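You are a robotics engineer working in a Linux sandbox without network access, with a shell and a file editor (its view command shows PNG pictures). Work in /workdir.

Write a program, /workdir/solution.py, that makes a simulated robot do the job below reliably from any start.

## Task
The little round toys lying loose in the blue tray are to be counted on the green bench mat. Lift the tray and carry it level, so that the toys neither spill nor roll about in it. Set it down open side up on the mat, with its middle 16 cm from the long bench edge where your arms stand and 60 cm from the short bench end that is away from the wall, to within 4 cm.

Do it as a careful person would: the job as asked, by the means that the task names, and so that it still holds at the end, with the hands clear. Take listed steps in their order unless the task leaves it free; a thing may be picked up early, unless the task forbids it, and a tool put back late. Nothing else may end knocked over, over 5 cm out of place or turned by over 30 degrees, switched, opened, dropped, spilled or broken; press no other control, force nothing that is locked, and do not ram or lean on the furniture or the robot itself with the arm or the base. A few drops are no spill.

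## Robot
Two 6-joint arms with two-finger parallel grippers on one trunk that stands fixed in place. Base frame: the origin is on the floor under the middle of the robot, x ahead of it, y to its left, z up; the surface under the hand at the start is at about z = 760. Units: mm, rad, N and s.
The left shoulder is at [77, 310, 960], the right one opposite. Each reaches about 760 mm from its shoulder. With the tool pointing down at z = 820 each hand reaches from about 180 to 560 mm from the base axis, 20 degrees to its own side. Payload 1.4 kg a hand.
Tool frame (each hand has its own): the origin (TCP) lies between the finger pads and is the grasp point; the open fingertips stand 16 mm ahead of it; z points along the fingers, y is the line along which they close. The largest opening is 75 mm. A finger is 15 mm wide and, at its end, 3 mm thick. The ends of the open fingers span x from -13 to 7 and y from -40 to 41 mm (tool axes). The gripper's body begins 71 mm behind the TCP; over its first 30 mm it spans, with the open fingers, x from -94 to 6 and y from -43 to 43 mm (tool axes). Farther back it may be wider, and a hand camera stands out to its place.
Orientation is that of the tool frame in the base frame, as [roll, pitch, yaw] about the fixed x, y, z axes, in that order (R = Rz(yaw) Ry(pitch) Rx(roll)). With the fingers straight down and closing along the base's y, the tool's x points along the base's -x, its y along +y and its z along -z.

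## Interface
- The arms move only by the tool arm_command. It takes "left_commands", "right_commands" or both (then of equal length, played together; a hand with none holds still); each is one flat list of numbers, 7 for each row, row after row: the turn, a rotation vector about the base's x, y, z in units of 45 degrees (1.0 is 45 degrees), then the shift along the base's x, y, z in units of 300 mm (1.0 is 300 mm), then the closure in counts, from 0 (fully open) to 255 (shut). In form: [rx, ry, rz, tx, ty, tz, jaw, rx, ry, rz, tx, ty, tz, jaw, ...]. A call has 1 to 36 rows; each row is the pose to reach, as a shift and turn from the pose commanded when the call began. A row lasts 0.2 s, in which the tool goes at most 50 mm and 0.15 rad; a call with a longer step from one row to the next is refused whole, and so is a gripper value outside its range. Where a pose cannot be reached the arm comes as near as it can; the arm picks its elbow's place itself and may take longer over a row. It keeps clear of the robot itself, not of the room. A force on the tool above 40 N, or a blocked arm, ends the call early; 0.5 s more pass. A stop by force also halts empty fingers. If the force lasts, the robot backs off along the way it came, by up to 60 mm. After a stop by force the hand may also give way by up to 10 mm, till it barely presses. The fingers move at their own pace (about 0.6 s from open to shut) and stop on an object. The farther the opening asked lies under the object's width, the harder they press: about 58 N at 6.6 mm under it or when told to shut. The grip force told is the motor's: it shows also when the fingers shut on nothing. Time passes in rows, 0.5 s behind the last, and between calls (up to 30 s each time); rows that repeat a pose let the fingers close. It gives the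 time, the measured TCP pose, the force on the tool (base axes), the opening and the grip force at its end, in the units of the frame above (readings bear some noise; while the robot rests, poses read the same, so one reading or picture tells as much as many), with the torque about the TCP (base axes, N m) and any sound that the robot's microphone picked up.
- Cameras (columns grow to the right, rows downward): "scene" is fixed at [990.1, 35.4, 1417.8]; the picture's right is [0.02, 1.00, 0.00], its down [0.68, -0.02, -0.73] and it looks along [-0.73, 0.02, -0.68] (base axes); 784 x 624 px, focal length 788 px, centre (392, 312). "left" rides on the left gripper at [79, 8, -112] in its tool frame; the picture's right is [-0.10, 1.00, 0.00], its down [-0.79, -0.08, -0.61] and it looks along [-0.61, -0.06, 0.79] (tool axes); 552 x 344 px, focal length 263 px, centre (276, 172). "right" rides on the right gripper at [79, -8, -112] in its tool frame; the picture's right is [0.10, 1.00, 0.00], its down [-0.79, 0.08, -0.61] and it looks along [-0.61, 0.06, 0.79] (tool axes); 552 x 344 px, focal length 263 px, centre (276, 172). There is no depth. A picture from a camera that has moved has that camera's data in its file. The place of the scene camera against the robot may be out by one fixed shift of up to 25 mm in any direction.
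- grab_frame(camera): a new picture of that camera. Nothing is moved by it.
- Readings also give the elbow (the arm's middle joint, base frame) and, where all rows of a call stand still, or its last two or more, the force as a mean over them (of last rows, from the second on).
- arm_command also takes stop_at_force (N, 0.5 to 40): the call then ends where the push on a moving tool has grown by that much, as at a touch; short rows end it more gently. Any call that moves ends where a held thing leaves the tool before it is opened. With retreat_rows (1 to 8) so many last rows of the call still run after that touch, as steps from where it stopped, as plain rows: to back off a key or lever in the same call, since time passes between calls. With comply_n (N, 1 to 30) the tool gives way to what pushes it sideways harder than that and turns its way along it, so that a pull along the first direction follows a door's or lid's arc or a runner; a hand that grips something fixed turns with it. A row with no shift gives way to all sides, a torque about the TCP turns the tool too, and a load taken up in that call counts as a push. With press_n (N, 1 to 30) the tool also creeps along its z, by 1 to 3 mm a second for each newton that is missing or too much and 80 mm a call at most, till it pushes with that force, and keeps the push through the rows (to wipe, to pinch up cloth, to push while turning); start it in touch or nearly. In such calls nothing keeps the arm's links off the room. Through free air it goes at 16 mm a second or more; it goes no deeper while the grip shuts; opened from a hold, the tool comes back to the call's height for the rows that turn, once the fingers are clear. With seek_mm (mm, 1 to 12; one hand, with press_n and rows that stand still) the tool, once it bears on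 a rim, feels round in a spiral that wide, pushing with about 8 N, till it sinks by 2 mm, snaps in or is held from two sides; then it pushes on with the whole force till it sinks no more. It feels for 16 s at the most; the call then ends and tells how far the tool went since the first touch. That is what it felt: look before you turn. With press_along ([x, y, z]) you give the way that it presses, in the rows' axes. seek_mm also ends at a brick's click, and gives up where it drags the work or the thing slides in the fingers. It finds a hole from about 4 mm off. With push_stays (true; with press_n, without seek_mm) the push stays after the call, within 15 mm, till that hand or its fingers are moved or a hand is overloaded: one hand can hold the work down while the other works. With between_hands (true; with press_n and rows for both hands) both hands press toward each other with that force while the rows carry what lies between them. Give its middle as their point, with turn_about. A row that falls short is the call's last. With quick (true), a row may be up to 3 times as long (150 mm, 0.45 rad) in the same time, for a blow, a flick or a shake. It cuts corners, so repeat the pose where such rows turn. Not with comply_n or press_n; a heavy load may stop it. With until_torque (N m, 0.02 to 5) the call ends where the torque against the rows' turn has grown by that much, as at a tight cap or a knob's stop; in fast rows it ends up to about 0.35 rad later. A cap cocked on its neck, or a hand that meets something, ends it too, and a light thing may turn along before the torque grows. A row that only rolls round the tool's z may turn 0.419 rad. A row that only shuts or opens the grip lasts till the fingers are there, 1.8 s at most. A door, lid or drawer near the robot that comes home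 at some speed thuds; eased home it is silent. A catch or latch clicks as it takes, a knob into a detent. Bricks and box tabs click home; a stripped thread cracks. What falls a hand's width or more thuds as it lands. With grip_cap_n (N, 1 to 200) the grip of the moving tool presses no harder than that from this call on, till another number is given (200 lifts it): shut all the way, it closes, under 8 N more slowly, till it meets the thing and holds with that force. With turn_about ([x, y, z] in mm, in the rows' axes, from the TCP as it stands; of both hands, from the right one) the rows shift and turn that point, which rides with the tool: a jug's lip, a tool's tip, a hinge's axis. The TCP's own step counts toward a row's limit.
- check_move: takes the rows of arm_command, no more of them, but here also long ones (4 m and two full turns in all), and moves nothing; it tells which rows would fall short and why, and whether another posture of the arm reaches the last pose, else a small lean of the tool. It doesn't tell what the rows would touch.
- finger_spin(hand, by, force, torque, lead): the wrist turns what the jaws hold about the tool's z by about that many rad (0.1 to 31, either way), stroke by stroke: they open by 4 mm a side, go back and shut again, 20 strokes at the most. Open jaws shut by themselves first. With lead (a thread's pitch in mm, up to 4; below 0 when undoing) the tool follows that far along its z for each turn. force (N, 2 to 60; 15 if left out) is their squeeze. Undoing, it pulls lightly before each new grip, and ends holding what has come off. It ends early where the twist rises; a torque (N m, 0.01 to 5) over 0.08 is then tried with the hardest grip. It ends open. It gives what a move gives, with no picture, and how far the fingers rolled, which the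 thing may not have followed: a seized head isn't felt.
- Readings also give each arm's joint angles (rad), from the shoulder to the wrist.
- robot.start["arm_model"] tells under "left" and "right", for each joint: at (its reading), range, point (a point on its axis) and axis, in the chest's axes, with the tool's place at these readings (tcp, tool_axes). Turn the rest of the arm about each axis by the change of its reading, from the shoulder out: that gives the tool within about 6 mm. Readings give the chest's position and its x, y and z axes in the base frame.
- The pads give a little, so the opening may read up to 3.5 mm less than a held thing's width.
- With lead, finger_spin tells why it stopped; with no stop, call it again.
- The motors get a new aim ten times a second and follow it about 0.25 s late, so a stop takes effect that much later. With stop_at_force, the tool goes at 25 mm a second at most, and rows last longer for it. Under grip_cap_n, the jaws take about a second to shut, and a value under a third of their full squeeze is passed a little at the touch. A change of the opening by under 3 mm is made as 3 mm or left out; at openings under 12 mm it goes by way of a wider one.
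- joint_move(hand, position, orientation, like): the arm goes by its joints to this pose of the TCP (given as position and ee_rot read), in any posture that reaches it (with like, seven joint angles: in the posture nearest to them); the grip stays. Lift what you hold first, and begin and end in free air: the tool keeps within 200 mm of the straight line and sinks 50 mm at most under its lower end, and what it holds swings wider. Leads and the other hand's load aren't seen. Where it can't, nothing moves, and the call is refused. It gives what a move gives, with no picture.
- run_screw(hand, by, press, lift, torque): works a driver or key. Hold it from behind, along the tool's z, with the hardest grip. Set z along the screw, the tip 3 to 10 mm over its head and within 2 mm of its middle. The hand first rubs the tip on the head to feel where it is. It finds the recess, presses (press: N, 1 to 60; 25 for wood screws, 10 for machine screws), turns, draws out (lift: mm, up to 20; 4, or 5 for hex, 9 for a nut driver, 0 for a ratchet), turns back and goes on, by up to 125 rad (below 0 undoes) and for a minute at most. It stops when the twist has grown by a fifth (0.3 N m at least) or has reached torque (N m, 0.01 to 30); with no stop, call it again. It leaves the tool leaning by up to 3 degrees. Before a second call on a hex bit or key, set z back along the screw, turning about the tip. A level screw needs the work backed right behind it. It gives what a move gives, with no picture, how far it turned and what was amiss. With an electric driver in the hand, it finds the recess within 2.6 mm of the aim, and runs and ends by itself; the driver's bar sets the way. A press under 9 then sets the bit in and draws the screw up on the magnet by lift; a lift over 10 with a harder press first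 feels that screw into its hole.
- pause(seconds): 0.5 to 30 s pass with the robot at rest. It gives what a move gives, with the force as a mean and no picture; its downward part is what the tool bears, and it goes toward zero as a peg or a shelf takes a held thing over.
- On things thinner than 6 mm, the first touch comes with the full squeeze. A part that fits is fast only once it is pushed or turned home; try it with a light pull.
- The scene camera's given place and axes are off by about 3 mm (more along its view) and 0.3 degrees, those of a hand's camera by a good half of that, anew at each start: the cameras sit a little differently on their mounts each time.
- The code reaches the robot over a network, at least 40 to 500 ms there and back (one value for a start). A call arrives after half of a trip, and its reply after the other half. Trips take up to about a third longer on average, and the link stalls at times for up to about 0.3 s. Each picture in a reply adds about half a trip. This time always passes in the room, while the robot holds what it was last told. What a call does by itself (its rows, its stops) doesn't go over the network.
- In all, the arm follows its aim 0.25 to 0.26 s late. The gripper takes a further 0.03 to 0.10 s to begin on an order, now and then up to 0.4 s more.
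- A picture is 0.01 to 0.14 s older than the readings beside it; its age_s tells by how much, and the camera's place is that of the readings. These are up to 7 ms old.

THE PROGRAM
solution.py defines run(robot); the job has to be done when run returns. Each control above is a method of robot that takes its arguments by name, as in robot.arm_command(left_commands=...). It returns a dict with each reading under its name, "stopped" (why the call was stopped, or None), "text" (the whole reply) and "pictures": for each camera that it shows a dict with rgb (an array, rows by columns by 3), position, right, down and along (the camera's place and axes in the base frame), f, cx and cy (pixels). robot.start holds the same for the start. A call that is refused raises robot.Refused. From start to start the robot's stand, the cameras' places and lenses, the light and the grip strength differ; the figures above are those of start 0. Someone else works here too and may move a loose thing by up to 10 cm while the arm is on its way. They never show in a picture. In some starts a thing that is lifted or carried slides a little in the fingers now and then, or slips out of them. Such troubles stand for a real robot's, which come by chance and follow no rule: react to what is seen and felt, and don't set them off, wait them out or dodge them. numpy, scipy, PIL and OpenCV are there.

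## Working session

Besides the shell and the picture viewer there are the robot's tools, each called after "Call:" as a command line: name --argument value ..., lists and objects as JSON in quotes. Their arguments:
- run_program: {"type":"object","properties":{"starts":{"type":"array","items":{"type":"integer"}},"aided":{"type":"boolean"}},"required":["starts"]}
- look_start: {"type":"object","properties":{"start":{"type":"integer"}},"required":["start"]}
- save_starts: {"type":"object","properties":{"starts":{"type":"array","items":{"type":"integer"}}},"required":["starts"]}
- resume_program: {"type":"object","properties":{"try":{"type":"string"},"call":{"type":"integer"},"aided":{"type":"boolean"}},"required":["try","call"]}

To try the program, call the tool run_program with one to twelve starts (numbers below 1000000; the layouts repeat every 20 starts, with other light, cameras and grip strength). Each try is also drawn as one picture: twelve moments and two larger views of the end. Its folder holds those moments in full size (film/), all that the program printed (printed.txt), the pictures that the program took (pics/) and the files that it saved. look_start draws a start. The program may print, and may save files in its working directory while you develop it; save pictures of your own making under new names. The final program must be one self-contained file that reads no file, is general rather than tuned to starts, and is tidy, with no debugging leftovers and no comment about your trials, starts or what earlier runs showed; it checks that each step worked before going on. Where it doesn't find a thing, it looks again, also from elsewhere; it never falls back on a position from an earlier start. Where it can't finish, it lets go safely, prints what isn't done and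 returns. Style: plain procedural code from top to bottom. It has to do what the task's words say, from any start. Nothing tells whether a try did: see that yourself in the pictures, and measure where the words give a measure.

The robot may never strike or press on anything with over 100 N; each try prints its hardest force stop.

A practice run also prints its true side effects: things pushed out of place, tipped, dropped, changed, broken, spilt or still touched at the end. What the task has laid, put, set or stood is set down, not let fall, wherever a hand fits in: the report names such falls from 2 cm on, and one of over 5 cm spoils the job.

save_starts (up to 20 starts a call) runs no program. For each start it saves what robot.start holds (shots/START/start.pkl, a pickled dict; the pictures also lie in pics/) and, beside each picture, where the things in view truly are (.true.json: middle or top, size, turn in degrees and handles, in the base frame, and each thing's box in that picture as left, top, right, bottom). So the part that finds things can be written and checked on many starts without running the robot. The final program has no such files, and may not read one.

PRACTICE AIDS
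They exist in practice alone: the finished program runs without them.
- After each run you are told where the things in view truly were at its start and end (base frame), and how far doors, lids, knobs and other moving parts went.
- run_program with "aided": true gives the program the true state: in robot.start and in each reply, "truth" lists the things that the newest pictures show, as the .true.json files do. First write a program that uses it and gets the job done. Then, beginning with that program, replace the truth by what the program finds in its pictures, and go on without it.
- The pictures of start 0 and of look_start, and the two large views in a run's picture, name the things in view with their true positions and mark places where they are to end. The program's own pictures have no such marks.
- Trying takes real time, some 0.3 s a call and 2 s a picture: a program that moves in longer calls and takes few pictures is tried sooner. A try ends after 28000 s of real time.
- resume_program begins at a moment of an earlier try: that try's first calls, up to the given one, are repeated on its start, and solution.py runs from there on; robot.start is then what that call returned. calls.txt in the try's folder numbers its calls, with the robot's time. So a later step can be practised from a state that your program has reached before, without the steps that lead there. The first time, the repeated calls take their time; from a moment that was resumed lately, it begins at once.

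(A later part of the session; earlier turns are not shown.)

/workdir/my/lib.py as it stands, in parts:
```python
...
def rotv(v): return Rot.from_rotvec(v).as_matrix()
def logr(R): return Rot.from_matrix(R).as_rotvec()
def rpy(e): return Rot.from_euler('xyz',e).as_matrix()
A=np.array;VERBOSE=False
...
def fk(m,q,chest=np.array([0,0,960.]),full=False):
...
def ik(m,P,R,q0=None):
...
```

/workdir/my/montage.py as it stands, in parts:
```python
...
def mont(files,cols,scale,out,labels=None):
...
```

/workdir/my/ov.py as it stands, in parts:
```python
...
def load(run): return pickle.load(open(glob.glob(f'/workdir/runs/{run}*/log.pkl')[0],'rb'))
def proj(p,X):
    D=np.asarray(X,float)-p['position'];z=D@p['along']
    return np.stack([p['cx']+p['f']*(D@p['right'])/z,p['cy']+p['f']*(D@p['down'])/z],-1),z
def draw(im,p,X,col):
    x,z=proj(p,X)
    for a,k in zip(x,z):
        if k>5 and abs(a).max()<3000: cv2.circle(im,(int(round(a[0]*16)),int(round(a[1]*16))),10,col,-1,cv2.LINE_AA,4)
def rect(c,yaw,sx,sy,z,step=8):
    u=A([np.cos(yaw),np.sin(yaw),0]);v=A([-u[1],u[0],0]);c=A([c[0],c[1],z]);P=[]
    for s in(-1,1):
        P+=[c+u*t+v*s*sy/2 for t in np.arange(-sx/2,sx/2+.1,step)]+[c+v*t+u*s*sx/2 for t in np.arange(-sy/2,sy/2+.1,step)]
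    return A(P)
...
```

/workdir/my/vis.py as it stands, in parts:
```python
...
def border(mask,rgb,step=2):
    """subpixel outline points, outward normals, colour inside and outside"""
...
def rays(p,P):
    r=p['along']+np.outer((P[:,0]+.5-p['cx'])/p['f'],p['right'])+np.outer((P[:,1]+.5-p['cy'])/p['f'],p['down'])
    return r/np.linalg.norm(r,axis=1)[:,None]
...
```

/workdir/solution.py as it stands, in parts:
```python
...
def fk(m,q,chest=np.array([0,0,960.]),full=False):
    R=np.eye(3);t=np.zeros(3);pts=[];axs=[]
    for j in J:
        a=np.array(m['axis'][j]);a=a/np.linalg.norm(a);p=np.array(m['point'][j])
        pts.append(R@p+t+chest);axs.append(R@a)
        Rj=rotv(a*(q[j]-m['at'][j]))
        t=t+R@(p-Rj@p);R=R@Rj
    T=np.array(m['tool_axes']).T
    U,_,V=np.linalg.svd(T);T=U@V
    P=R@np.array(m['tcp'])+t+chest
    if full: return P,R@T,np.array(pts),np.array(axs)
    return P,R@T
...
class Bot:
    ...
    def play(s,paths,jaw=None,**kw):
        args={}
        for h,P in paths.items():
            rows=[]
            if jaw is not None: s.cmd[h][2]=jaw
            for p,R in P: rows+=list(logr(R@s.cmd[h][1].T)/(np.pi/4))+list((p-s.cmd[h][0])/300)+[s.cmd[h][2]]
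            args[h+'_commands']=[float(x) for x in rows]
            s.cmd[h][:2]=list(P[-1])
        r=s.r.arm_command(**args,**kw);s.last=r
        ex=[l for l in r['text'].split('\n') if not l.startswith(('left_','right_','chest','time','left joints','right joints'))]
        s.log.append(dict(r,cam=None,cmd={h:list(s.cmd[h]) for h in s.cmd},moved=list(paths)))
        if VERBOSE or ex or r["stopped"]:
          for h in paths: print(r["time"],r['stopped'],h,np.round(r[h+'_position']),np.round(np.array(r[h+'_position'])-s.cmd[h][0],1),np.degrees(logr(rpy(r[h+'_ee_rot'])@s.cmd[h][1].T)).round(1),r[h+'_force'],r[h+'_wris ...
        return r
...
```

```bash
cd /workdir/my; cat > f4.py <<'E'
from f1 import *
np.set_printoptions(precision=2,suppress=True,linewidth=200)
D=pickle.load(open('D.pkl','rb'))
def design(d):
    p,R,pts,axs=fk(d['M'],d['q'],full=True)
    Jq=np.vstack([axs.T,np.radians(1)*np.cross(axs,p-pts).T])
    T=np.zeros((6,6));T[:3,:3]=R;T[3:,3:]=R
    com=[(pts[1]+pts[2])/2,(pts[2]+pts[3])/2,pts[4],p-R@[44,0,110]];ms=[1.4,1.,.8,.9];first=[1,2,3,5]
    tau=A([sum(m*np.cross((c-pts[j])/1000,[0,0,-9.81])@axs[j] for c,m,f in zip(com,ms,first) if f>=j) for j in range(6)])
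    return Jq,T,Jq*tau
for name,sj,st,ss in [('tool',0,5,0),('joint',3,.2,0),('joint+tool',3,3,0),('joint+sag',3,.2,1),('all',3,3,1)]:
    rs=[];print(name)
    for key,l in D.items():
        X=np.vstack([np.hstack(design(d)) for d in l]);y=np.concatenate([d['x'] for d in l]);w=np.tile([1/.15]*3+[1/1.]*3,len(l))
        pr=A([sj]*6+[st]*3+[max(2,st*2)]*3+[ss]*6)+1e-6
        Xw=X*w[:,None];b=np.linalg.solve(Xw.T@Xw+np.diag(1/pr**2),Xw.T@(y*w))
        e=(y-X@b).reshape(-1,6);rs.append(e)
        if name in('joint','all') : print('  ',key[0][-1],key[1][0],b[:6],b[6:9],b[9:12],b[12:] if ss else '',e.std(0))
    print('   rms',np.vstack(rs).std(0))
E
python3 f4.py
```

```text
tool
   rms [0.63 0.73 0.37 1.31 1.61 1.41]
joint
   0 r [ 0.08  0.41 -0.6   1.19  0.49 -3.22] [ 0.1   0.12 -0.03] [-2.4   1.64  5.4 ]  [0.07 0.12 0.07 0.87 1.01 0.25]
   0 l [ 0.62 -0.26  0.15 -0.23  1.81  1.45] [-0.31 -0.04  0.01] [-0.04 -2.24 -1.51]  [0.15 0.15 0.11 1.01 1.71 1.56]
   1 r [-1.02 -0.57  0.59 -0.39 -2.51  0.24] [ 0.07 -0.01 -0.01] [-3.4   1.7  -1.82]  [0.14 0.05 0.11 0.37 0.64 0.84]
   1 l [ 0.42 -0.07  0.19 -0.12  0.84 -1.7 ] [-0.23 -0.2   0.01] [-3.13  0.05  2.28]  [0.19 0.17 0.11 0.9  1.39 1.2 ]
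   2 r [ 0.36 -1.69  2.22 -2.98  0.19  1.78] [ 0.05 -0.11 -0.01] [-2.63  2.25 -3.02]  [0.18 0.13 0.08 0.45 1.11 1.71]
   2 l [-0.4  -1.18  2.22 -2.89 -1.21  2.66] [-0.2  -0.05  0.  ] [ 0.58 -1.97  0.1 ]  [0.22 0.11 0.13 1.02 1.49 3.09]
   3 r [ 0.02 -1.98  2.33 -2.57 -0.34  4.91] [0.   0.01 0.02] [ 0.68  0.41 -2.39]  [0.06 0.09 0.08 0.21 0.59 1.35]
   3 l [ 0.06  0.17 -0.53  1.26  0.55 -2.36] [-0.39 -0.04  0.03] [-4.08 -2.57  6.5 ]  [0.25 0.17 0.13 0.97 1.71 1.35]
   4 r [-0.42  1.13 -0.92  1.75  0.23 -1.02] [ 0.06  0.02 -0.  ] [-1.61 -0.27  5.24]  [0.08 0.05 0.12 0.63 1.29 0.67]
   4 l [ 0.06  0.23 -0.64  1.26  0.74  1.  ] [-0.35 -0.06 -0.  ] [-0.17 -0.38  0.43]  [0.11 0.15 0.14 0.8  1.38 0.95]
   rms [0.17 0.14 0.12 0.96 1.42 1.62]
joint+tool
   rms [0.17 0.14 0.12 0.93 1.35 1.62]
joint+sag
   rms [0.16 0.15 0.12 0.94 1.35 1.08]
all
   0 r [-0.05 -0.38 -0.52  1.44  0.22 -1.71] [ 0.27  0.25 -1.64] [-4.76 -0.38  9.11] [ 0.   -0.    0.02  0.21  0.38 -0.  ] [0.06 0.08 0.08 0.57 0.46 0.11]
   0 l [ 0.77 -1.17  0.07 -0.73  1.91  1.  ] [-0.26  0.05 -0.6 ] [-1.17 -2.06 -1.74] [ 0.    0.07  0.08  0.38 -0.18 -0.  ] [0.17 0.16 0.11 1.1  1.53 0.82]
   1 r [-0.74 -1.06 -1.49 -1.02 -2.27  0.27] [ 0.09 -0.14  0.19] [-5.05  0.4  -2.76] [ 0.    0.04  0.41  0.39 -0.84  0.  ] [0.08 0.06 0.09 0.42 0.44 0.58]
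   1 l [ 0.46 -0.29  1.16 -0.43  0.82 -0.92] [-0.27 -0.14  0.76] [-3.27  0.83  2.23] [ 0.    0.02 -0.15  0.32 -0.77  0.  ] [0.18 0.16 0.11 0.94 1.36 1.08]
   2 r [ 0.66 -2.52 -0.69 -3.74  0.7   1.24] [-0.22 -0.34  0.78] [-3.99  2.4  -4.35] [ 0.    0.14  0.52  0.48 -0.69  0.  ] [0.13 0.14 0.06 0.9  1.09 1.04]
   2 l [-0.31 -2.41  7.05 -3.57 -1.01  1.7 ] [ 0.02  0.03 -1.09] [-0.37 -3.16  0.83] [ 0.    0.11 -0.76  1.02  0.44  0.  ] [0.21 0.19 0.14 1.1  1.16 1.59]
   3 r [ 0.17 -2.57 -0.17 -2.84  0.03  2.78] [-0.31 -0.01  2.3 ] [ 1.07  2.5  -3.38] [ 0.    0.13  0.4   0.03  0.11 -0.  ] [0.07 0.1  0.07 0.44 0.49 0.81]
   3 l [ 0.15 -0.09 -2.52  1.22  0.52 -1.07] [-0.52  0.05  1.24] [-4.26 -0.87  7.09] [ 0.    0.02  0.33  0.06 -0.93 -0.  ] [0.22 0.16 0.13 1.   1.67 1.33]
   4 r [-0.35  0.61 -1.95  1.88  0.1  -0.72] [ 0.25  0.04 -0.23] [-3.52 -2.57  8.18] [ 0.   -0.03  0.19  0.33 -0.16  0.  ] [0.09 0.04 0.11 0.49 0.66 0.59]
   4 l [ 0.09  0.2  -1.68  1.26  0.7   0.55] [-0.42 -0.04 -0.46] [-0.19 -0.44  0.25] [ 0.    0.    0.18 -0.11 -0.41  0.  ] [0.11 0.15 0.13 0.77 1.36 0.9 ]
   rms [0.16 0.15 0.12 0.92 1.27 1.06]
```

```bash
cd /workdir/my; cat > f5.py <<'E'
from f1 import *
np.set_printoptions(precision=2,suppress=True,linewidth=200)
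for run in ['006_start%d'%i for i in range(5)]:
    L=load(run);M=L[0]['arm_model']['left'];qp=A(M['at']);rows=[]
    for r in L[1:]:
        if r['cam'] is None and r['moved']==['left']:
            q=A(r['left_joint angles']);qc,e=ik(M,*r['cmd']['left'][:2],q)
            rows.append(np.degrees(np.r_[(qc-qp)[J],(q-qc)[J]]));qp=qc
            if run[-1]=='1': print(rows[-1][:6].round(),rows[-1][6:])
    X=A(rows);print(run)
    for j in range(6):
        print('  j',j,'pos',X[X[:,j]>2,6+j],'neg',X[X[:,j]<-2,6+j])
E
python3 f5.py | head -40
```

```text
006_start0
  j 0 pos [-0.28 -0.31  0.03 -0.07 -0.14 -0.45] neg [0.09 0.18 0.07 0.15]
  j 1 pos [-0.39 -1.23 -0.71 -0.64] neg [0.26 0.49 1.44 1.22 1.17 0.27 0.43]
  j 2 pos [-0.18 -0.34 -0.6  -1.2  -0.89 -0.5  -0.52] neg [0.58 1.25 0.03 0.41]
  j 3 pos [-0.69 -0.58  0.14 -0.  ] neg [0.34 0.08 0.53 0.98 0.42 0.45 0.51]
  j 4 pos [-0.32 -0.05 -0.31 -0.47 -0.42] neg [0.04 0.58 0.26 0.33 0.77]
  j 5 pos [-0.19 -0.2  -0.36 -0.18 -0.27 -0.13 -0.09 -0.45] neg [0.61 0.43 0.28 0.21]
[ 45. -15.   7. -15.  -6.  25.] [-0.18  0.33  0.01 -0.13  0.09 -0.11]
[ 15.  31. -30.  10.  12.  38.] [-0.2  -0.81  0.85 -0.47 -0.46 -0.32]
[-32. -10.  18.  -9. -28. -80.] [ 0.09  0.64 -0.35  0.18  0.44  0.29]
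[ 35.  11. -10.  -2.  33.  90.] [-0.1  -0.76  0.78 -0.16 -0.39 -0.26]
[  1.   2.  14. -20.   6.   4.] [-0.31 -0.5  -0.19 -0.07 -0.55 -0.6 ]
[ -9.   9. -10.  16.  -8.  23.] [ 0.32 -0.48  0.2  -0.07  0.43 -0.16]
[14. -6. 12. -3.  4. 14.] [-0.2   1.09 -0.63  0.35 -0.72 -0.69]
[19.  0.  2.  3.  0. 19.] [-0.01  0.28 -0.95  0.09 -0.43 -0.1 ]
[ -0.  -4.  -1.  -4.  -2. -36.] [-0.11  1.06  0.04  0.32  0.18  0.26]
[ -27.  -39.   22.   -7.    4. -110.] [ 0.32  0.45 -0.43  0.38 -0.35  0.47]
[-41.  26. -26.  24. -52.  50.] [ 0.28 -0.42  0.39 -0.37  0.59  0.05]
[ 24. -18.  10.  -8.  30. -11.] [-0.18  0.61 -0.61  0.33 -0.42  0.29]
006_start1
  j 0 pos [-0.18 -0.2  -0.1  -0.2  -0.01 -0.18] neg [0.09 0.32 0.32 0.28]
  j 1 pos [-0.81 -0.76 -0.48 -0.42] neg [0.33 0.64 1.09 1.06 0.45 0.61]
  j 2 pos [ 0.01 -0.35 -0.19 -0.63 -0.43 -0.61] neg [0.85 0.78 0.2  0.39]
  j 3 pos [-0.47 -0.07  0.09 -0.37] neg [-0.13  0.18 -0.07  0.35  0.32  0.38  0.33]
  j 4 pos [-0.46 -0.39 -0.55 -0.72 -0.35 -0.42] neg [0.09 0.44 0.43 0.59]
  j 5 pos [-0.11 -0.32 -0.26 -0.6  -0.16 -0.69 -0.1   0.05] neg [0.29 0.26 0.47 0.29]
006_start2
  j 0 pos [-0.7  -0.43 -0.12  0.05 -0.19 -0.3 ] neg [-0.39  0.36  0.14  0.26]
  j 1 pos [-0.56 -0.65 -0.94 -0.34] neg [0.08 0.15 0.87 0.48 0.09 0.36]
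  j 2 pos [ 0.04  0.92 -0.49 -1.13  0.09 -0.25] neg [1.1  0.86 0.9  0.29]
  j 3 pos [-0.91 -0.5  -0.36 -0.16 -0.37] neg [ 0.07  0.2  -0.02  0.07 -0.24  0.23  0.07]
  j 4 pos [-0.71 -0.73 -0.46 -0.4  -0.24 -0.39] neg [-0.1   0.27  0.46  0.38  0.51]
  j 5 pos [-0.57 -0.43 -0.42  0.1   0.06 -0.27 -0.34 -0.12] neg [-0.11  0.19  0.13  0.23]
006_start3
  j 0 pos [-0.2  -0.03  0.05 -0.07 -0.29] neg [0.33 0.2  0.18 0.46 0.03]
  j 1 pos [-0.77 -1.16 -0.67 -0.25] neg [0.24 0.49 0.66 1.29 0.74 0.53 0.41]
  j 2 pos [-0.39 -0.32 -0.13 -1.   -0.55 -0.71 -0.39] neg [0.93 1.35 0.3  0.55]
  j 3 pos [-0.83 -0.92 -0.45 -0.41] neg [ 0.4   0.08  0.1   0.47 -0.01  0.74  0.4 ]
  j 4 pos [-0.32 -0.57 -0.6  -0.47 -0.37] neg [0.36 0.29 0.26 0.32 0.25]
  j 5 pos [-0.51 -0.49 -0.59 -0.5  -0.43 -0.6  -0.64] neg [0.47 0.55 0.31 0.67 0.08]
```

```bash
cd /workdir/my; cat > f6.py <<'E'
from f4b import *
def calib(run,h):
    l=D[(run,h)]
    X=np.vstack([np.hstack(design(d)[:2]) for d in l]);y=np.concatenate([d['x'] for d in l]);w=np.tile([1/.15]*3+[1/1.]*3,len(l))
    pr=A([3]*6+[.3]*3+[3]*3);Xw=X*w[:,None];return np.linalg.solve(Xw.T@Xw+np.diag(1/pr**2),Xw.T@(y*w))
def fixed(L,r,b):
    h=r['cam'];p=dict(r['pictures'][h]);d=dict(M=L[0]['arm_model'][h],q=A(r['reading'][h+'_joint angles']))
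    x=np.hstack(design(d)[:2])@b;R=rotv(np.radians(x[:3]));tcp=A(r['reading'][h+'_position'])
    p['position']=tcp+R@(p['position']-tcp)+x[3:]
    for k in('right','down','along'): p[k]=R@p[k]
    return p
def ortho(p,x0,x1,y0,y1,z=760,s=1):
    xs,ys=np.meshgrid(np.arange(x1,x0,-s),np.arange(y1,y0,-s),indexing='ij')
    uv,zz=proj(p,np.stack([xs,ys,xs*0+z],-1));uv[zz<1]=-9
    return cv2.remap(np.ascontiguousarray(p['rgb'][...,::-1]),(uv[...,0]-.5).astype(np.float32),(uv[...,1]-.5).astype(np.float32),cv2.INTER_LINEAR)
if __name__=='__main__':
    run='006_start1';L=load(run);b=calib(run,'right');R=[r for r in L[1:] if r['cam']=='right']
    P=[fixed(L,r,b) for r in R];ims=[]
    def mark(im,x1,y1,pts,col):
        for q in pts: cv2.circle(im,(int(y1-q[1]),int(x1-q[0])),1,col,-1)
    for k in(5,6):
        im=ortho(P[k],80,560,-400,150)
        mark(im,560,150,rect([290,-92],np.radians(45),240,170,0,4),(0,255,255));mark(im,560,150,rect([290,-92],0,240,170,0,4),(255,255,0));mark(im,560,150,[(155,y) for y in range(-400,150,5)],(0,0,255))
        ims.append(im)
    for k in(7,8,9,10):
        im=ortho(P[k],-280,200,-850,-300);mark(im,200,-300,rect([523.3,-240.4],np.radians(45),1320,858,0,8),(0,255,255));ims.append(im)
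    mont(ims,3,1,'v.png')
    mont([P[k]['rgb'][...,::-1].copy() for k in(0,4,5,8,9,10)],3,1,'v2.png',(0,4,5,8,9,10))
E
sed '/^for name,sj/,$d' f4.py > f4b.py; python3 f6.py
```

```text
(no output)
```

View /workdir/my/v.png

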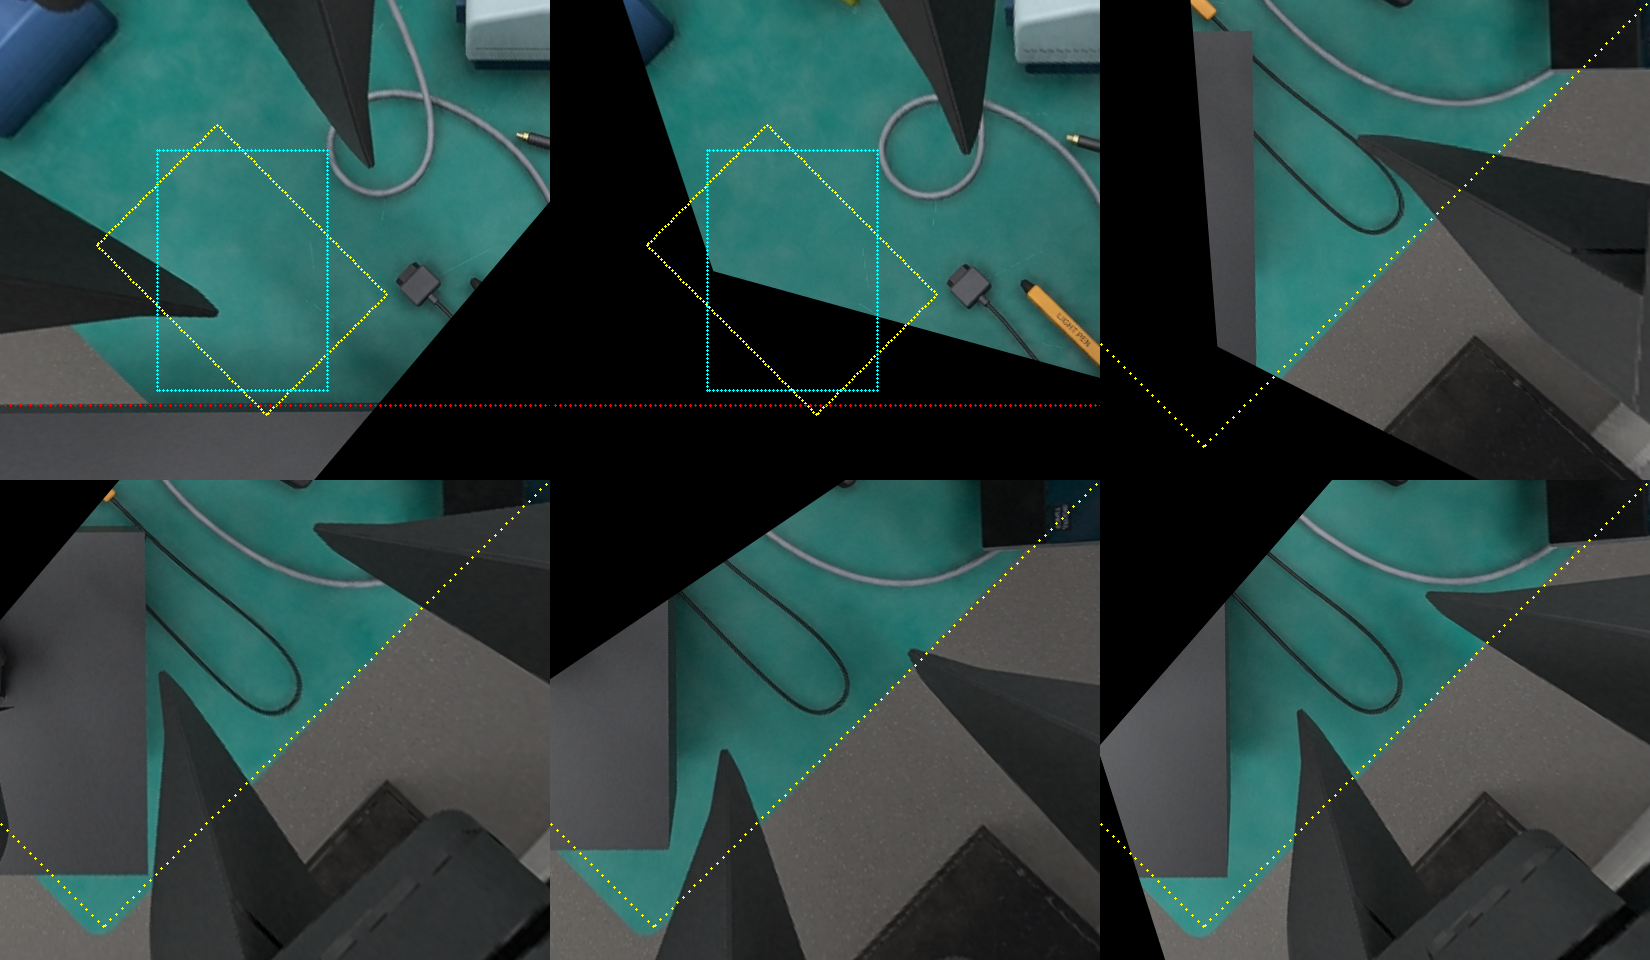

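View /workdir/my/v2.png

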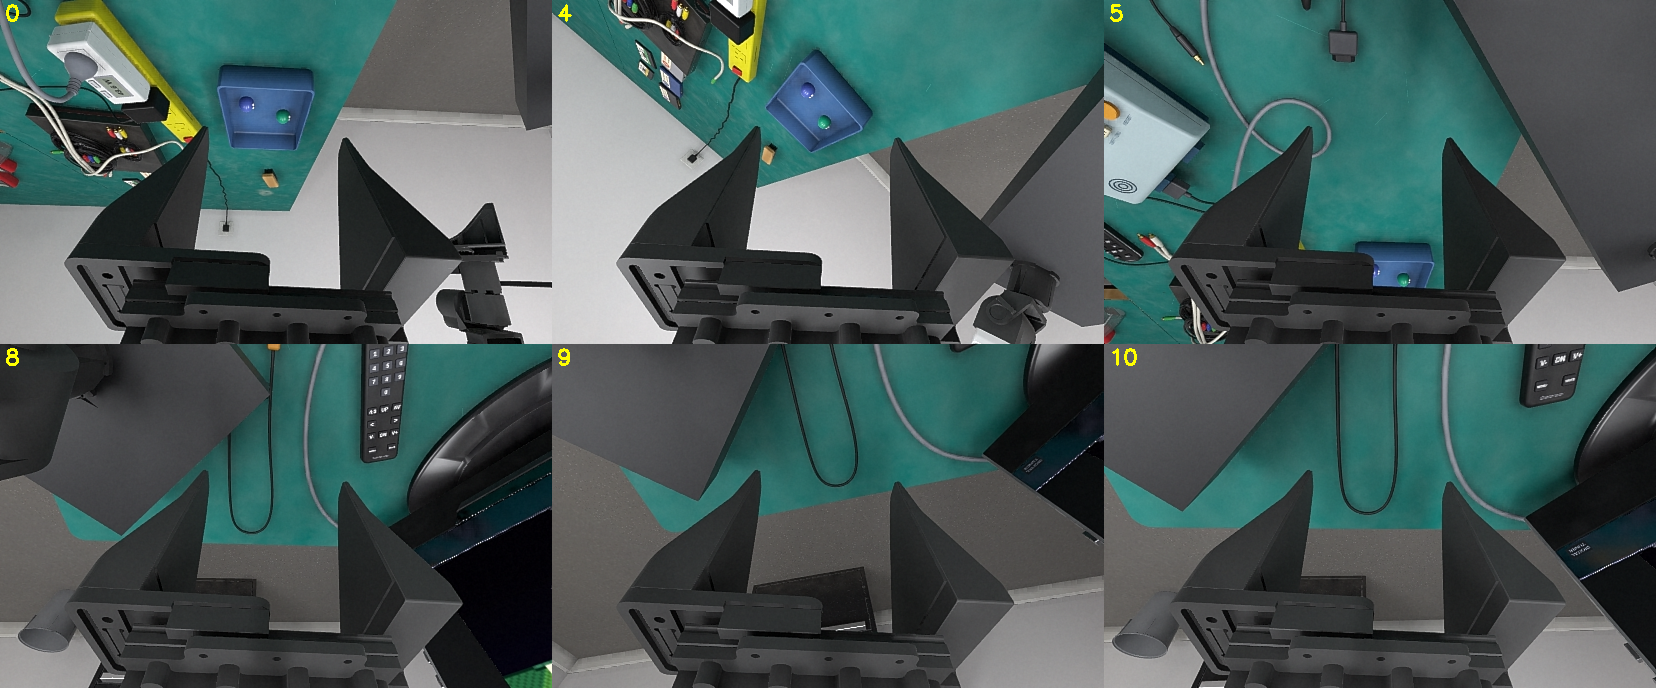

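```bash
cd /workdir/my; cat > f7.py <<'E'
from f6 import *
run='006_start1';L=load(run);b=calib(run,'right');R=[r for r in L[1:] if r['cam']=='right'];P=[fixed(L,r,b) for r in R]
def tri(l):
    M0=0;bb=0
    for k,x,y in l:
        p=P[k];r=rays(p,A([[x-.5,y-.5]]))[0];M=np.eye(3)-np.outer(r,r);M0=M0+M;bb=bb+M@p['position']
    return np.linalg.solve(M0,bb).round()
print('back right top',tri([(8,121,189),(9,147,155),(10,79,165)]))
print('front left bottom',tri([(0,525,128),(4,432,224)]),'top',tri([(4,532,327),(5,516,290)]))
ims=[]
for i in range(5):
    run='006_start%d'%i;L=load(run);b=calib(run,'right');R=[r for r in L[1:] if r['cam']=='right']
    for k in (4,5,8):
        p=fixed(L,R[k],b);im=p['rgb'][...,::-1].copy();im=(255*(im/255.)**.6).astype(np.uint8)
        for z in(790,850): draw(im,p,rect([35,0],0,250,860,z,12),(0,0,255) if z<800 else (0,255,255))
        if i in (0,1,4): ims.append(im)
    e=[np.r_[fk(L[0]['arm_model'][h],r[h+'_joint angles'])[0]-r[h+'_position'],np.degrees(logr(fk(L[0]['arm_model'][h],r[h+'_joint angles'])[1]@rpy(r[h+'_ee_rot']).T))] for r in L[1:] if r['cam'] is None for h in r['moved']]
    print(abs(A(e)).max(0))
mont(ims,3,1,'v.png')
print([r.get('truth') and r['truth'][0] for r in L[1:4]])
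E
python3 f7.py
```

```text
back right top [ -84. -428.  859.]
front left bottom [ 238. -232. 1122.] top [ 183. -108. 1054.]
[0.33 0.48 0.62 0.11 0.12 0.13]
[0.48 0.62 0.4  0.17 0.09 0.16]
[0.69 0.55 0.65 0.14 0.08 0.16]
[0.47 0.47 0.56 0.09 0.16 0.17]
[0.47 0.65 0.53 0.09 0.14 0.13]
[{'name': 'parts tray', 'centre': [566.0, 170.0, 785.0], 'size': [170.0, 240.0, 50.0], 'yaw': -45.0, 'tilt': 0, 'foot_top_z': [760.0, 810.0]}, {'name': 'parts tray', 'centre': [566.0, 170.0, 785.0], 'size': [170.0, 240.0, 50.0], 'yaw': -45.0, 'tilt': 0, 'foot_top_z': [760.0, 810.0]}, {'name': 'parts tray', 'centre': [566.0, 170.0, 785.0], 'size': [170.0, 240.0, 50.0], 'yaw': -45.0, 'tilt': 0, 'foot_top_z': [760.0, 810.0]}]
```

View /workdir/my/v.png

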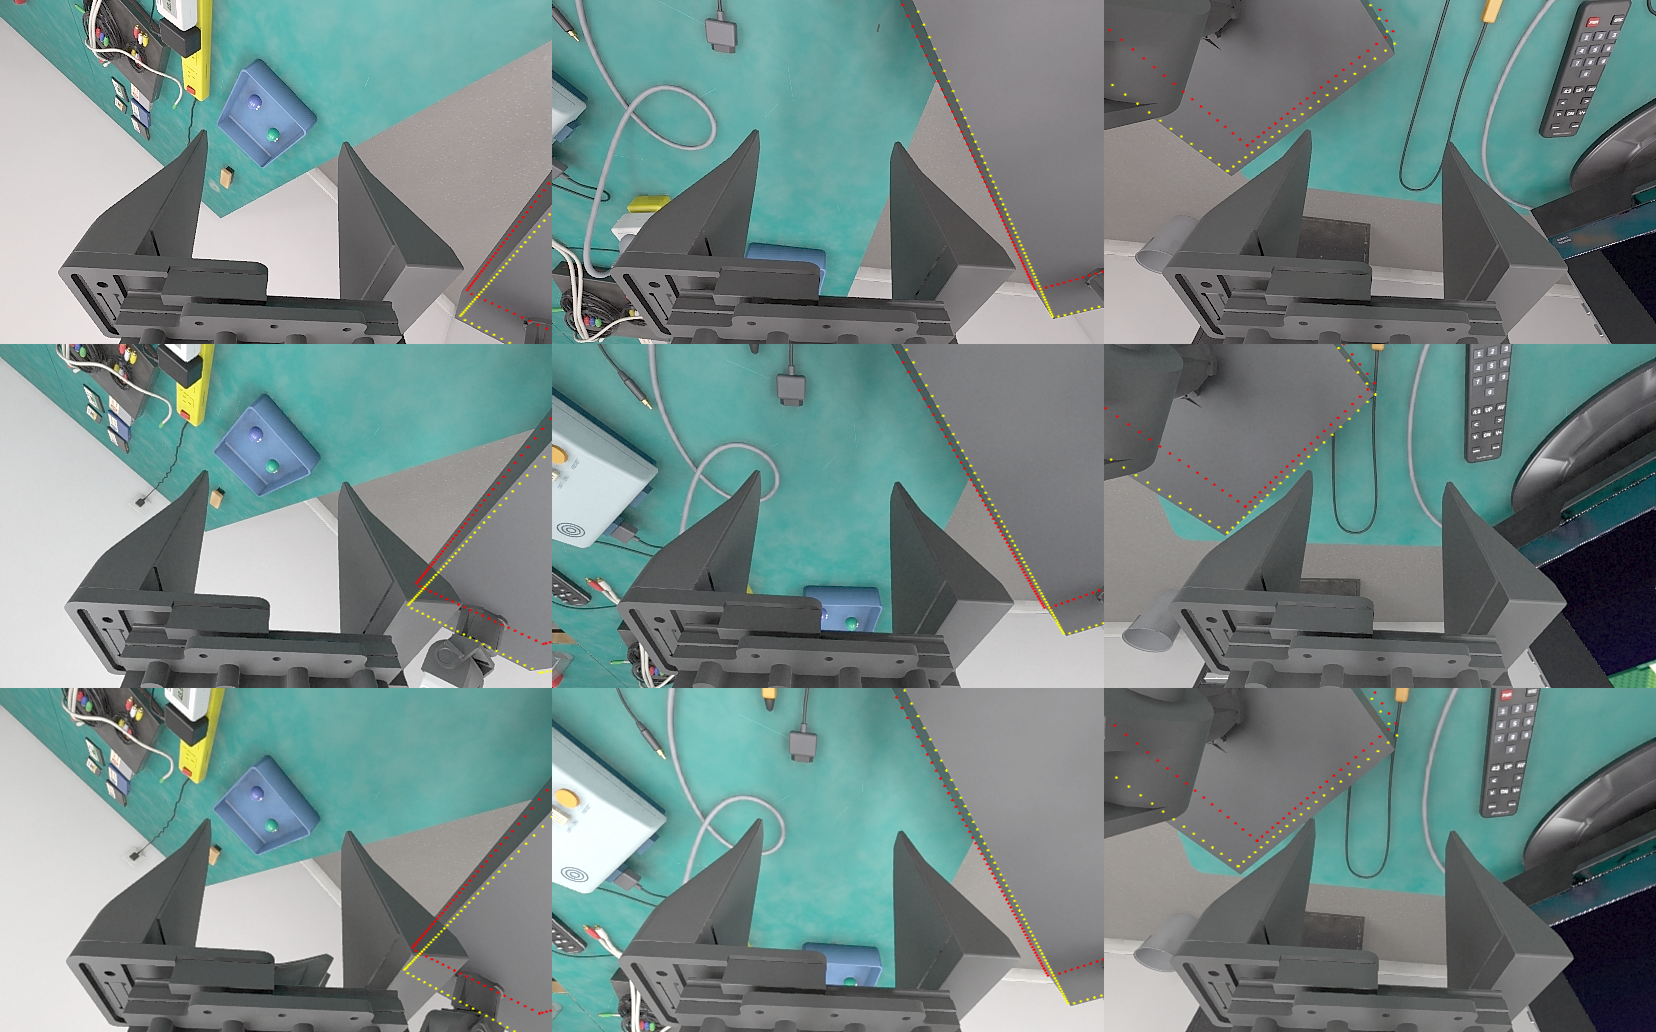

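```bash
cd /workdir; cat > my/core.py <<'E'
"""Carry the blue tray, level, to its place on the green bench mat.

The hands truly lie some degrees off their readings, so both are first
calibrated on the tray's outline and the bench's edges; the same fit gives the
place. The left hand then pinches a wall of the tray and carries it in short
legs, looking after each how the tray sits in the fingers.

Units are mm and rad. A pose is a 4x4 matrix in the base frame. An offset is
six numbers: a rotation vector, then a shift.
"""
import cv2
import numpy as np
from scipy.ndimage import map_coordinates
from scipy.optimize import least_squares
from scipy.spatial.transform import Rotation

DEG = np.pi / 180

# The job.
FROM_EDGE, FROM_END = 160.0, 600.0
GOOD_ENOUGH = 30.0                      # of the 40 allowed; the rest is for errors
BENCH_Z = 760.0
LIFT = 38.0
ATTEMPTS = 8

# The tray: length, width, corner radius and height of its rim and of its foot.
RIM, FOOT = (240.0, 169.6, 13.7, 49.6), (235.4, 166.7, 11.0, 5.3)
WALL = 4.0
TOY_HEIGHT = 17.0                       # of a toy's middle over the tray's underside

# The grip.
OPEN, NARROW = 75.0, 22.0
GRIP_HEIGHT = 29.0                      # of the TCP over the tray's underside
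FINGERTIP = 16.0

# The robot.
JOINTS = [0, 1, 3, 4, 5, 6]
FRICTION = np.array([0.2, 0.85, 0.75, 0.4, 0.45, 0.4]) * DEG    # lag of a moving joint
PLATE = np.array([[-90.0, -430.0, 790.0], [160.0, 430.0, 850.0]])   # the arms' mount
HAND_SPHERES = np.array([[79, 8, -112, 35], [0, 0, 0, 25], [0, 45, -85, 25],
                         [0, -45, -85, 25], [-85, 45, -85, 25], [-85, -45, -85, 25]])
GRIPPER_IN_PICTURE = np.array([[45, 344], [50, 258], [103, 203], [196, 119], [215, 119],
                               [218, 241], [334, 241], [334, 119], [356, 119], [449, 203],
                               [502, 258], [507, 344]])
# Where the hand cameras look from, and their roll about the line of sight.
STATIONS = {"left": [((300, 160, 1100), 0), ((330, 420, 1060), 0), ((260, 330, 1100), 45)],
            "right": [((220, -300, 1100), -35), ((220, -170, 1100), 0), ((240, -230, 1120), 40)]}
WATCH_STATION = (190, -390, 1090)

# The fitted vector: twelve errors for each camera (six of the joints, six of the
# hand or mount), the bench (heading and offset of its edge, offset of its end,
# height), then x, y and heading for each spot where the tray has been seen.
ERRORS = {"left": slice(0, 12), "right": slice(12, 24), "scene": slice(24, 36)}
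BENCH = slice(36, 40)
HAND_SPREAD = [2.5 * DEG] * 6 + [0.3 * DEG] * 3 + [3.5] * 3
SCENE_SPREAD = [1.0] * 6 + [0.3 * DEG] * 3 + [13.0] * 3
PICTURE_SPREAD = np.array([0.15 * DEG] * 3 + [1.3] * 3)

# The map of bare mat.
CELL = 4.0
MAP_X, MAP_Y = np.arange(0.0, 1000.0, CELL), np.arange(-600.0, 600.0, CELL)


class CannotFinish(Exception):
    """The job cannot be brought to its end."""


# ---------------------------------------------------------------- geometry

def turn(vector):
    return cv2.Rodrigues(np.array(vector, float))[0]


def pose(rotation, position):
    result = np.eye(4)
    result[:3, :3], result[:3, 3] = rotation, position
    return result


def inverse(frame):
    return pose(frame[:3, :3].T, -frame[:3, :3].T @ frame[:3, 3])


def transform(frame, points):
    return points @ frame[:3, :3].T + frame[:3, 3]


def nudge(frame, by):
    return pose(turn(by[:3]) @ frame[:3, :3], frame[:3, 3] + by[3:])


def offset(start, end):
    """The offset that nudges start onto end."""
    rotation = Rotation.from_matrix(end[:3, :3] @ start[:3, :3].T)
    return np.r_[rotation.as_rotvec(), end[:3, 3] - start[:3, 3]]


def raised(frame, height):
    return nudge(frame, [0, 0, 0, 0, 0, height])


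def level_pose(x, y, heading, z):
    return pose(turn([0, 0, heading]), [x, y, z])


def heading_of(vector):
    return np.arctan2(vector[1], vector[0])


def direction(heading):
    return np.array([np.cos(heading), np.sin(heading), 0.0])


def wrapped(angle, period=2 * np.pi):
    return (angle + period / 2) % period - period / 2


def tilt_of(frame):
    return np.arccos(min(1.0, frame[2, 2]))


def fingers_down(heading, lean):
    """Tool axes with the fingers leaning from straight down toward a heading."""
    return turn([0, 0, heading]) @ turn([0, -lean, 0]) @ np.diag([-1.0, 1.0, -1.0])


def rounded_rectangle(length, width, radius, height):
    angles = (np.arange(4)[:, None] * np.pi / 2 + np.linspace(0, np.pi / 2, 5)).ravel()
    signs = np.repeat([[1, 1], [-1, 1], [-1, -1], [1, -1]], 5, axis=0)
    points = signs * [length / 2 - radius, width / 2 - radius]
    points = points + radius * np.c_[np.cos(angles), np.sin(angles)]
    return np.c_[points, np.full(20, height)]


def rectangle_grid(length, width, step, height):
    x, y = np.meshgrid(np.linspace(-length / 2, length / 2, int(length / step) + 1),
                       np.linspace(-width / 2, width / 2, int(width / step) + 1))
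    return np.stack([x, y, np.full_like(x, height)], axis=-1)


def plate_distance(points):
    return np.linalg.norm(points - np.clip(points, *PLATE), axis=-1)


TRAY_SHAPE = np.vstack([rounded_rectangle(*RIM), rounded_rectangle(*FOOT)])
TRAY_AREA = np.vstack([rounded_rectangle(*RIM),
                       rectangle_grid(RIM[0], RIM[1] - 28, 14, 0).reshape(-1, 3),
                       rectangle_grid(RIM[0] - 28, RIM[1], 14, 0).reshape(-1, 3)])


# ---------------------------------------------------------------- the arms

def picture_pose(picture):
    axes = np.c_[picture["right"], picture["down"], picture["along"]]
    return pose(Rotation.from_matrix(axes).as_matrix(), picture["position"])


def read_pose(reply, hand):
    rotation = Rotation.from_euler("xyz", reply[hand + "_ee_rot"])
    return pose(rotation.as_matrix(), reply[hand + "_position"])


def read_joints(reply, hand):
    return np.array(reply[hand + "_joint angles"])[JOINTS]


def new_arm(start, hand):
    model = start["arm_model"][hand]
    axes = np.array(model["axis"])[JOINTS]
    tool_axes = Rotation.from_matrix(np.array(model["tool_axes"]).T).as_matrix()
    arm = {"chest": pose(np.array(start["chest axes"]).T, start["chest position"]),
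           "axes": axes / np.linalg.norm(axes, axis=1, keepdims=True),
           "points": np.array(model["point"])[JOINTS],
           "at": np.array(model["at"])[JOINTS],
           "limits": np.array(model["range"])[JOINTS].T,
           "tool": pose(tool_axes, model["tcp"]),
           "camera": inverse(read_pose(start, hand)) @ picture_pose(start["pictures"][hand]),
           "opening": OPEN}
    take_over(arm, start, hand)
    return arm


def take_over(arm, reply, hand):
    """Go on from where the arm stands, whatever it was last told."""
    arm.update(aim=read_joints(reply, hand), command=read_pose(reply, hand),
               slack=np.zeros(6), trim=np.zeros(6))


def kinematics(arm, joints):
    """The tool's pose as read, and how each of the twelve errors would nudge it."""
    frame, axes, points = arm["chest"], [], []
    for axis, point, angle in zip(arm["axes"], arm["points"], joints - arm["at"]):
        axes.append(frame[:3, :3] @ axis)
        points.append(transform(frame, point))
        rotation = turn(axis * angle)
        frame = frame @ pose(rotation, point - rotation @ point)
    frame = frame @ arm["tool"]
    by_joints = np.c_[np.array(axes), np.cross(axes, frame[:3, 3] - np.array(points))].T
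    return frame, np.c_[by_joints, np.kron(np.eye(2), frame[:3, :3])]


def true_tool(state, hand, joints=None):
    """Where the tool truly is at these joint angles, by default the latest read."""
    if joints is None:
        joints = read_joints(state["reply"], hand)
    frame, effect = kinematics(state[hand], joints)
    return nudge(frame, effect @ state["fit"][ERRORS[hand]])


def solve_joints(state, hand, target, joints=None):
    """Joint angles that bring the tool nearest to a true pose, and by how much they miss."""
    arm = state[hand]
    joints = arm["aim"] if joints is None else joints
    weights = np.array([200.0] * 3 + [1.0] * 3)
    for _ in range(40):
        frame, effect = kinematics(arm, joints)
        miss = weights * offset(nudge(frame, effect @ state["fit"][ERRORS[hand]]), target)
        jacobian = weights[:, None] * effect[:, :6]
        step = np.linalg.solve(jacobian.T @ jacobian + 100 * np.eye(6), jacobian.T @ miss)
        moved = np.clip(joints + step * min(1.0, 0.3 / (np.abs(step).max() + 1e-9)),
                        arm["limits"][0] + 0.03, arm["limits"][1] - 0.03)
        change, joints = np.abs(moved - joints).max(), moved
        if change < 2e-4:
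            break
    return joints, np.linalg.norm(miss)


def drive(robot, state, hand, path):
    """Take the joints along a path, leading each by its friction. False if it was stopped."""
    arm = state[hand]
    commands = [arm["command"]]
    for joints in [*path, path[-1]]:
        arm["slack"] = np.clip(arm["slack"] + (joints - arm["aim"]) / (0.15 * DEG), -1, 1)
        arm["aim"] = joints
        led = np.clip(joints + FRICTION * arm["slack"] + arm["trim"],
                      arm["limits"][0] + 0.01, arm["limits"][1] - 0.01)
        last = commands[-1]
        step = offset(last, kinematics(arm, led)[0])
        parts = 1 + int(max(np.linalg.norm(step[:3]) / 0.14, np.linalg.norm(step[3:]) / 48))
        commands += [nudge(last, step * (k + 1) / parts) for k in range(parts)]
    closure = round(255 * (1 - arm["opening"] / OPEN))
    units = [np.pi / 4] * 3 + [300.0] * 3
    for first in range(1, len(commands), 36):
        batch = commands[first:first + 36]
        rows = [[*(offset(arm["command"], command) / units), closure] for command in batch]
        reply = robot.arm_command(**{hand + "_commands": np.ravel(rows).tolist()})
        state["reply"], arm["command"] = reply, batch[-1]
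        if reply["stopped"] or "out of reach" in reply["text"]:
            take_over(arm, reply, hand)
            return False
    return True


def eased(rows):
    t = np.arange(1, rows + 1) / rows
    return t * t * (3 - 2 * t)


def swing(robot, state, hand, target):
    """Go through free air by the joints, as near to a pose as the arm can."""
    arm = state[hand]
    start, end = arm["aim"], solve_joints(state, hand, target)[0]
    rows = 3 + int(np.abs(end - start).max() / 0.09)
    return drive(robot, state, hand, [start + t * (end - start) for t in eased(rows)])


def glide(robot, state, target, speed=45.0, learn=True):
    """Take the left tool straight to a pose; with learn, make up from now on for its sag."""
    arm = state["left"]
    start = true_tool(state, "left", arm["aim"])
    way = offset(start, target)
    length = max(np.linalg.norm(way[3:]), 300 * np.linalg.norm(way[:3]))
    path = [arm["aim"]]
    for t in eased(2 + int(length / (0.2 * speed))):
        path.append(solve_joints(state, "left", nudge(start, t * way), path[-1])[0])
    arrived = drive(robot, state, "left", path[1:])
    if arrived and learn:
        short = arm["aim"] - read_joints(state["reply"], "left")
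        arm["trim"] = np.clip(arm["trim"] + 0.7 * short, -3 * DEG, 3 * DEG)
    return arrived


def set_fingers(robot, state, opening):
    """Open or shut the left hand where it stands and give the gap that it reaches."""
    arm = state["left"]
    arm["opening"] = opening
    for _ in range(3):
        drive(robot, state, "left", [arm["aim"]] * 3)
        if abs(state["reply"]["left_finger_gap"] - opening) < WALL + 3:
            break
    return state["reply"]["left_finger_gap"]


def aim_camera(robot, state, hand, station, target, roll=0.0):
    """Look from a station so that the target shows above the fingers in the picture."""
    sight = np.array(target, float) - station
    sight /= np.linalg.norm(sight)
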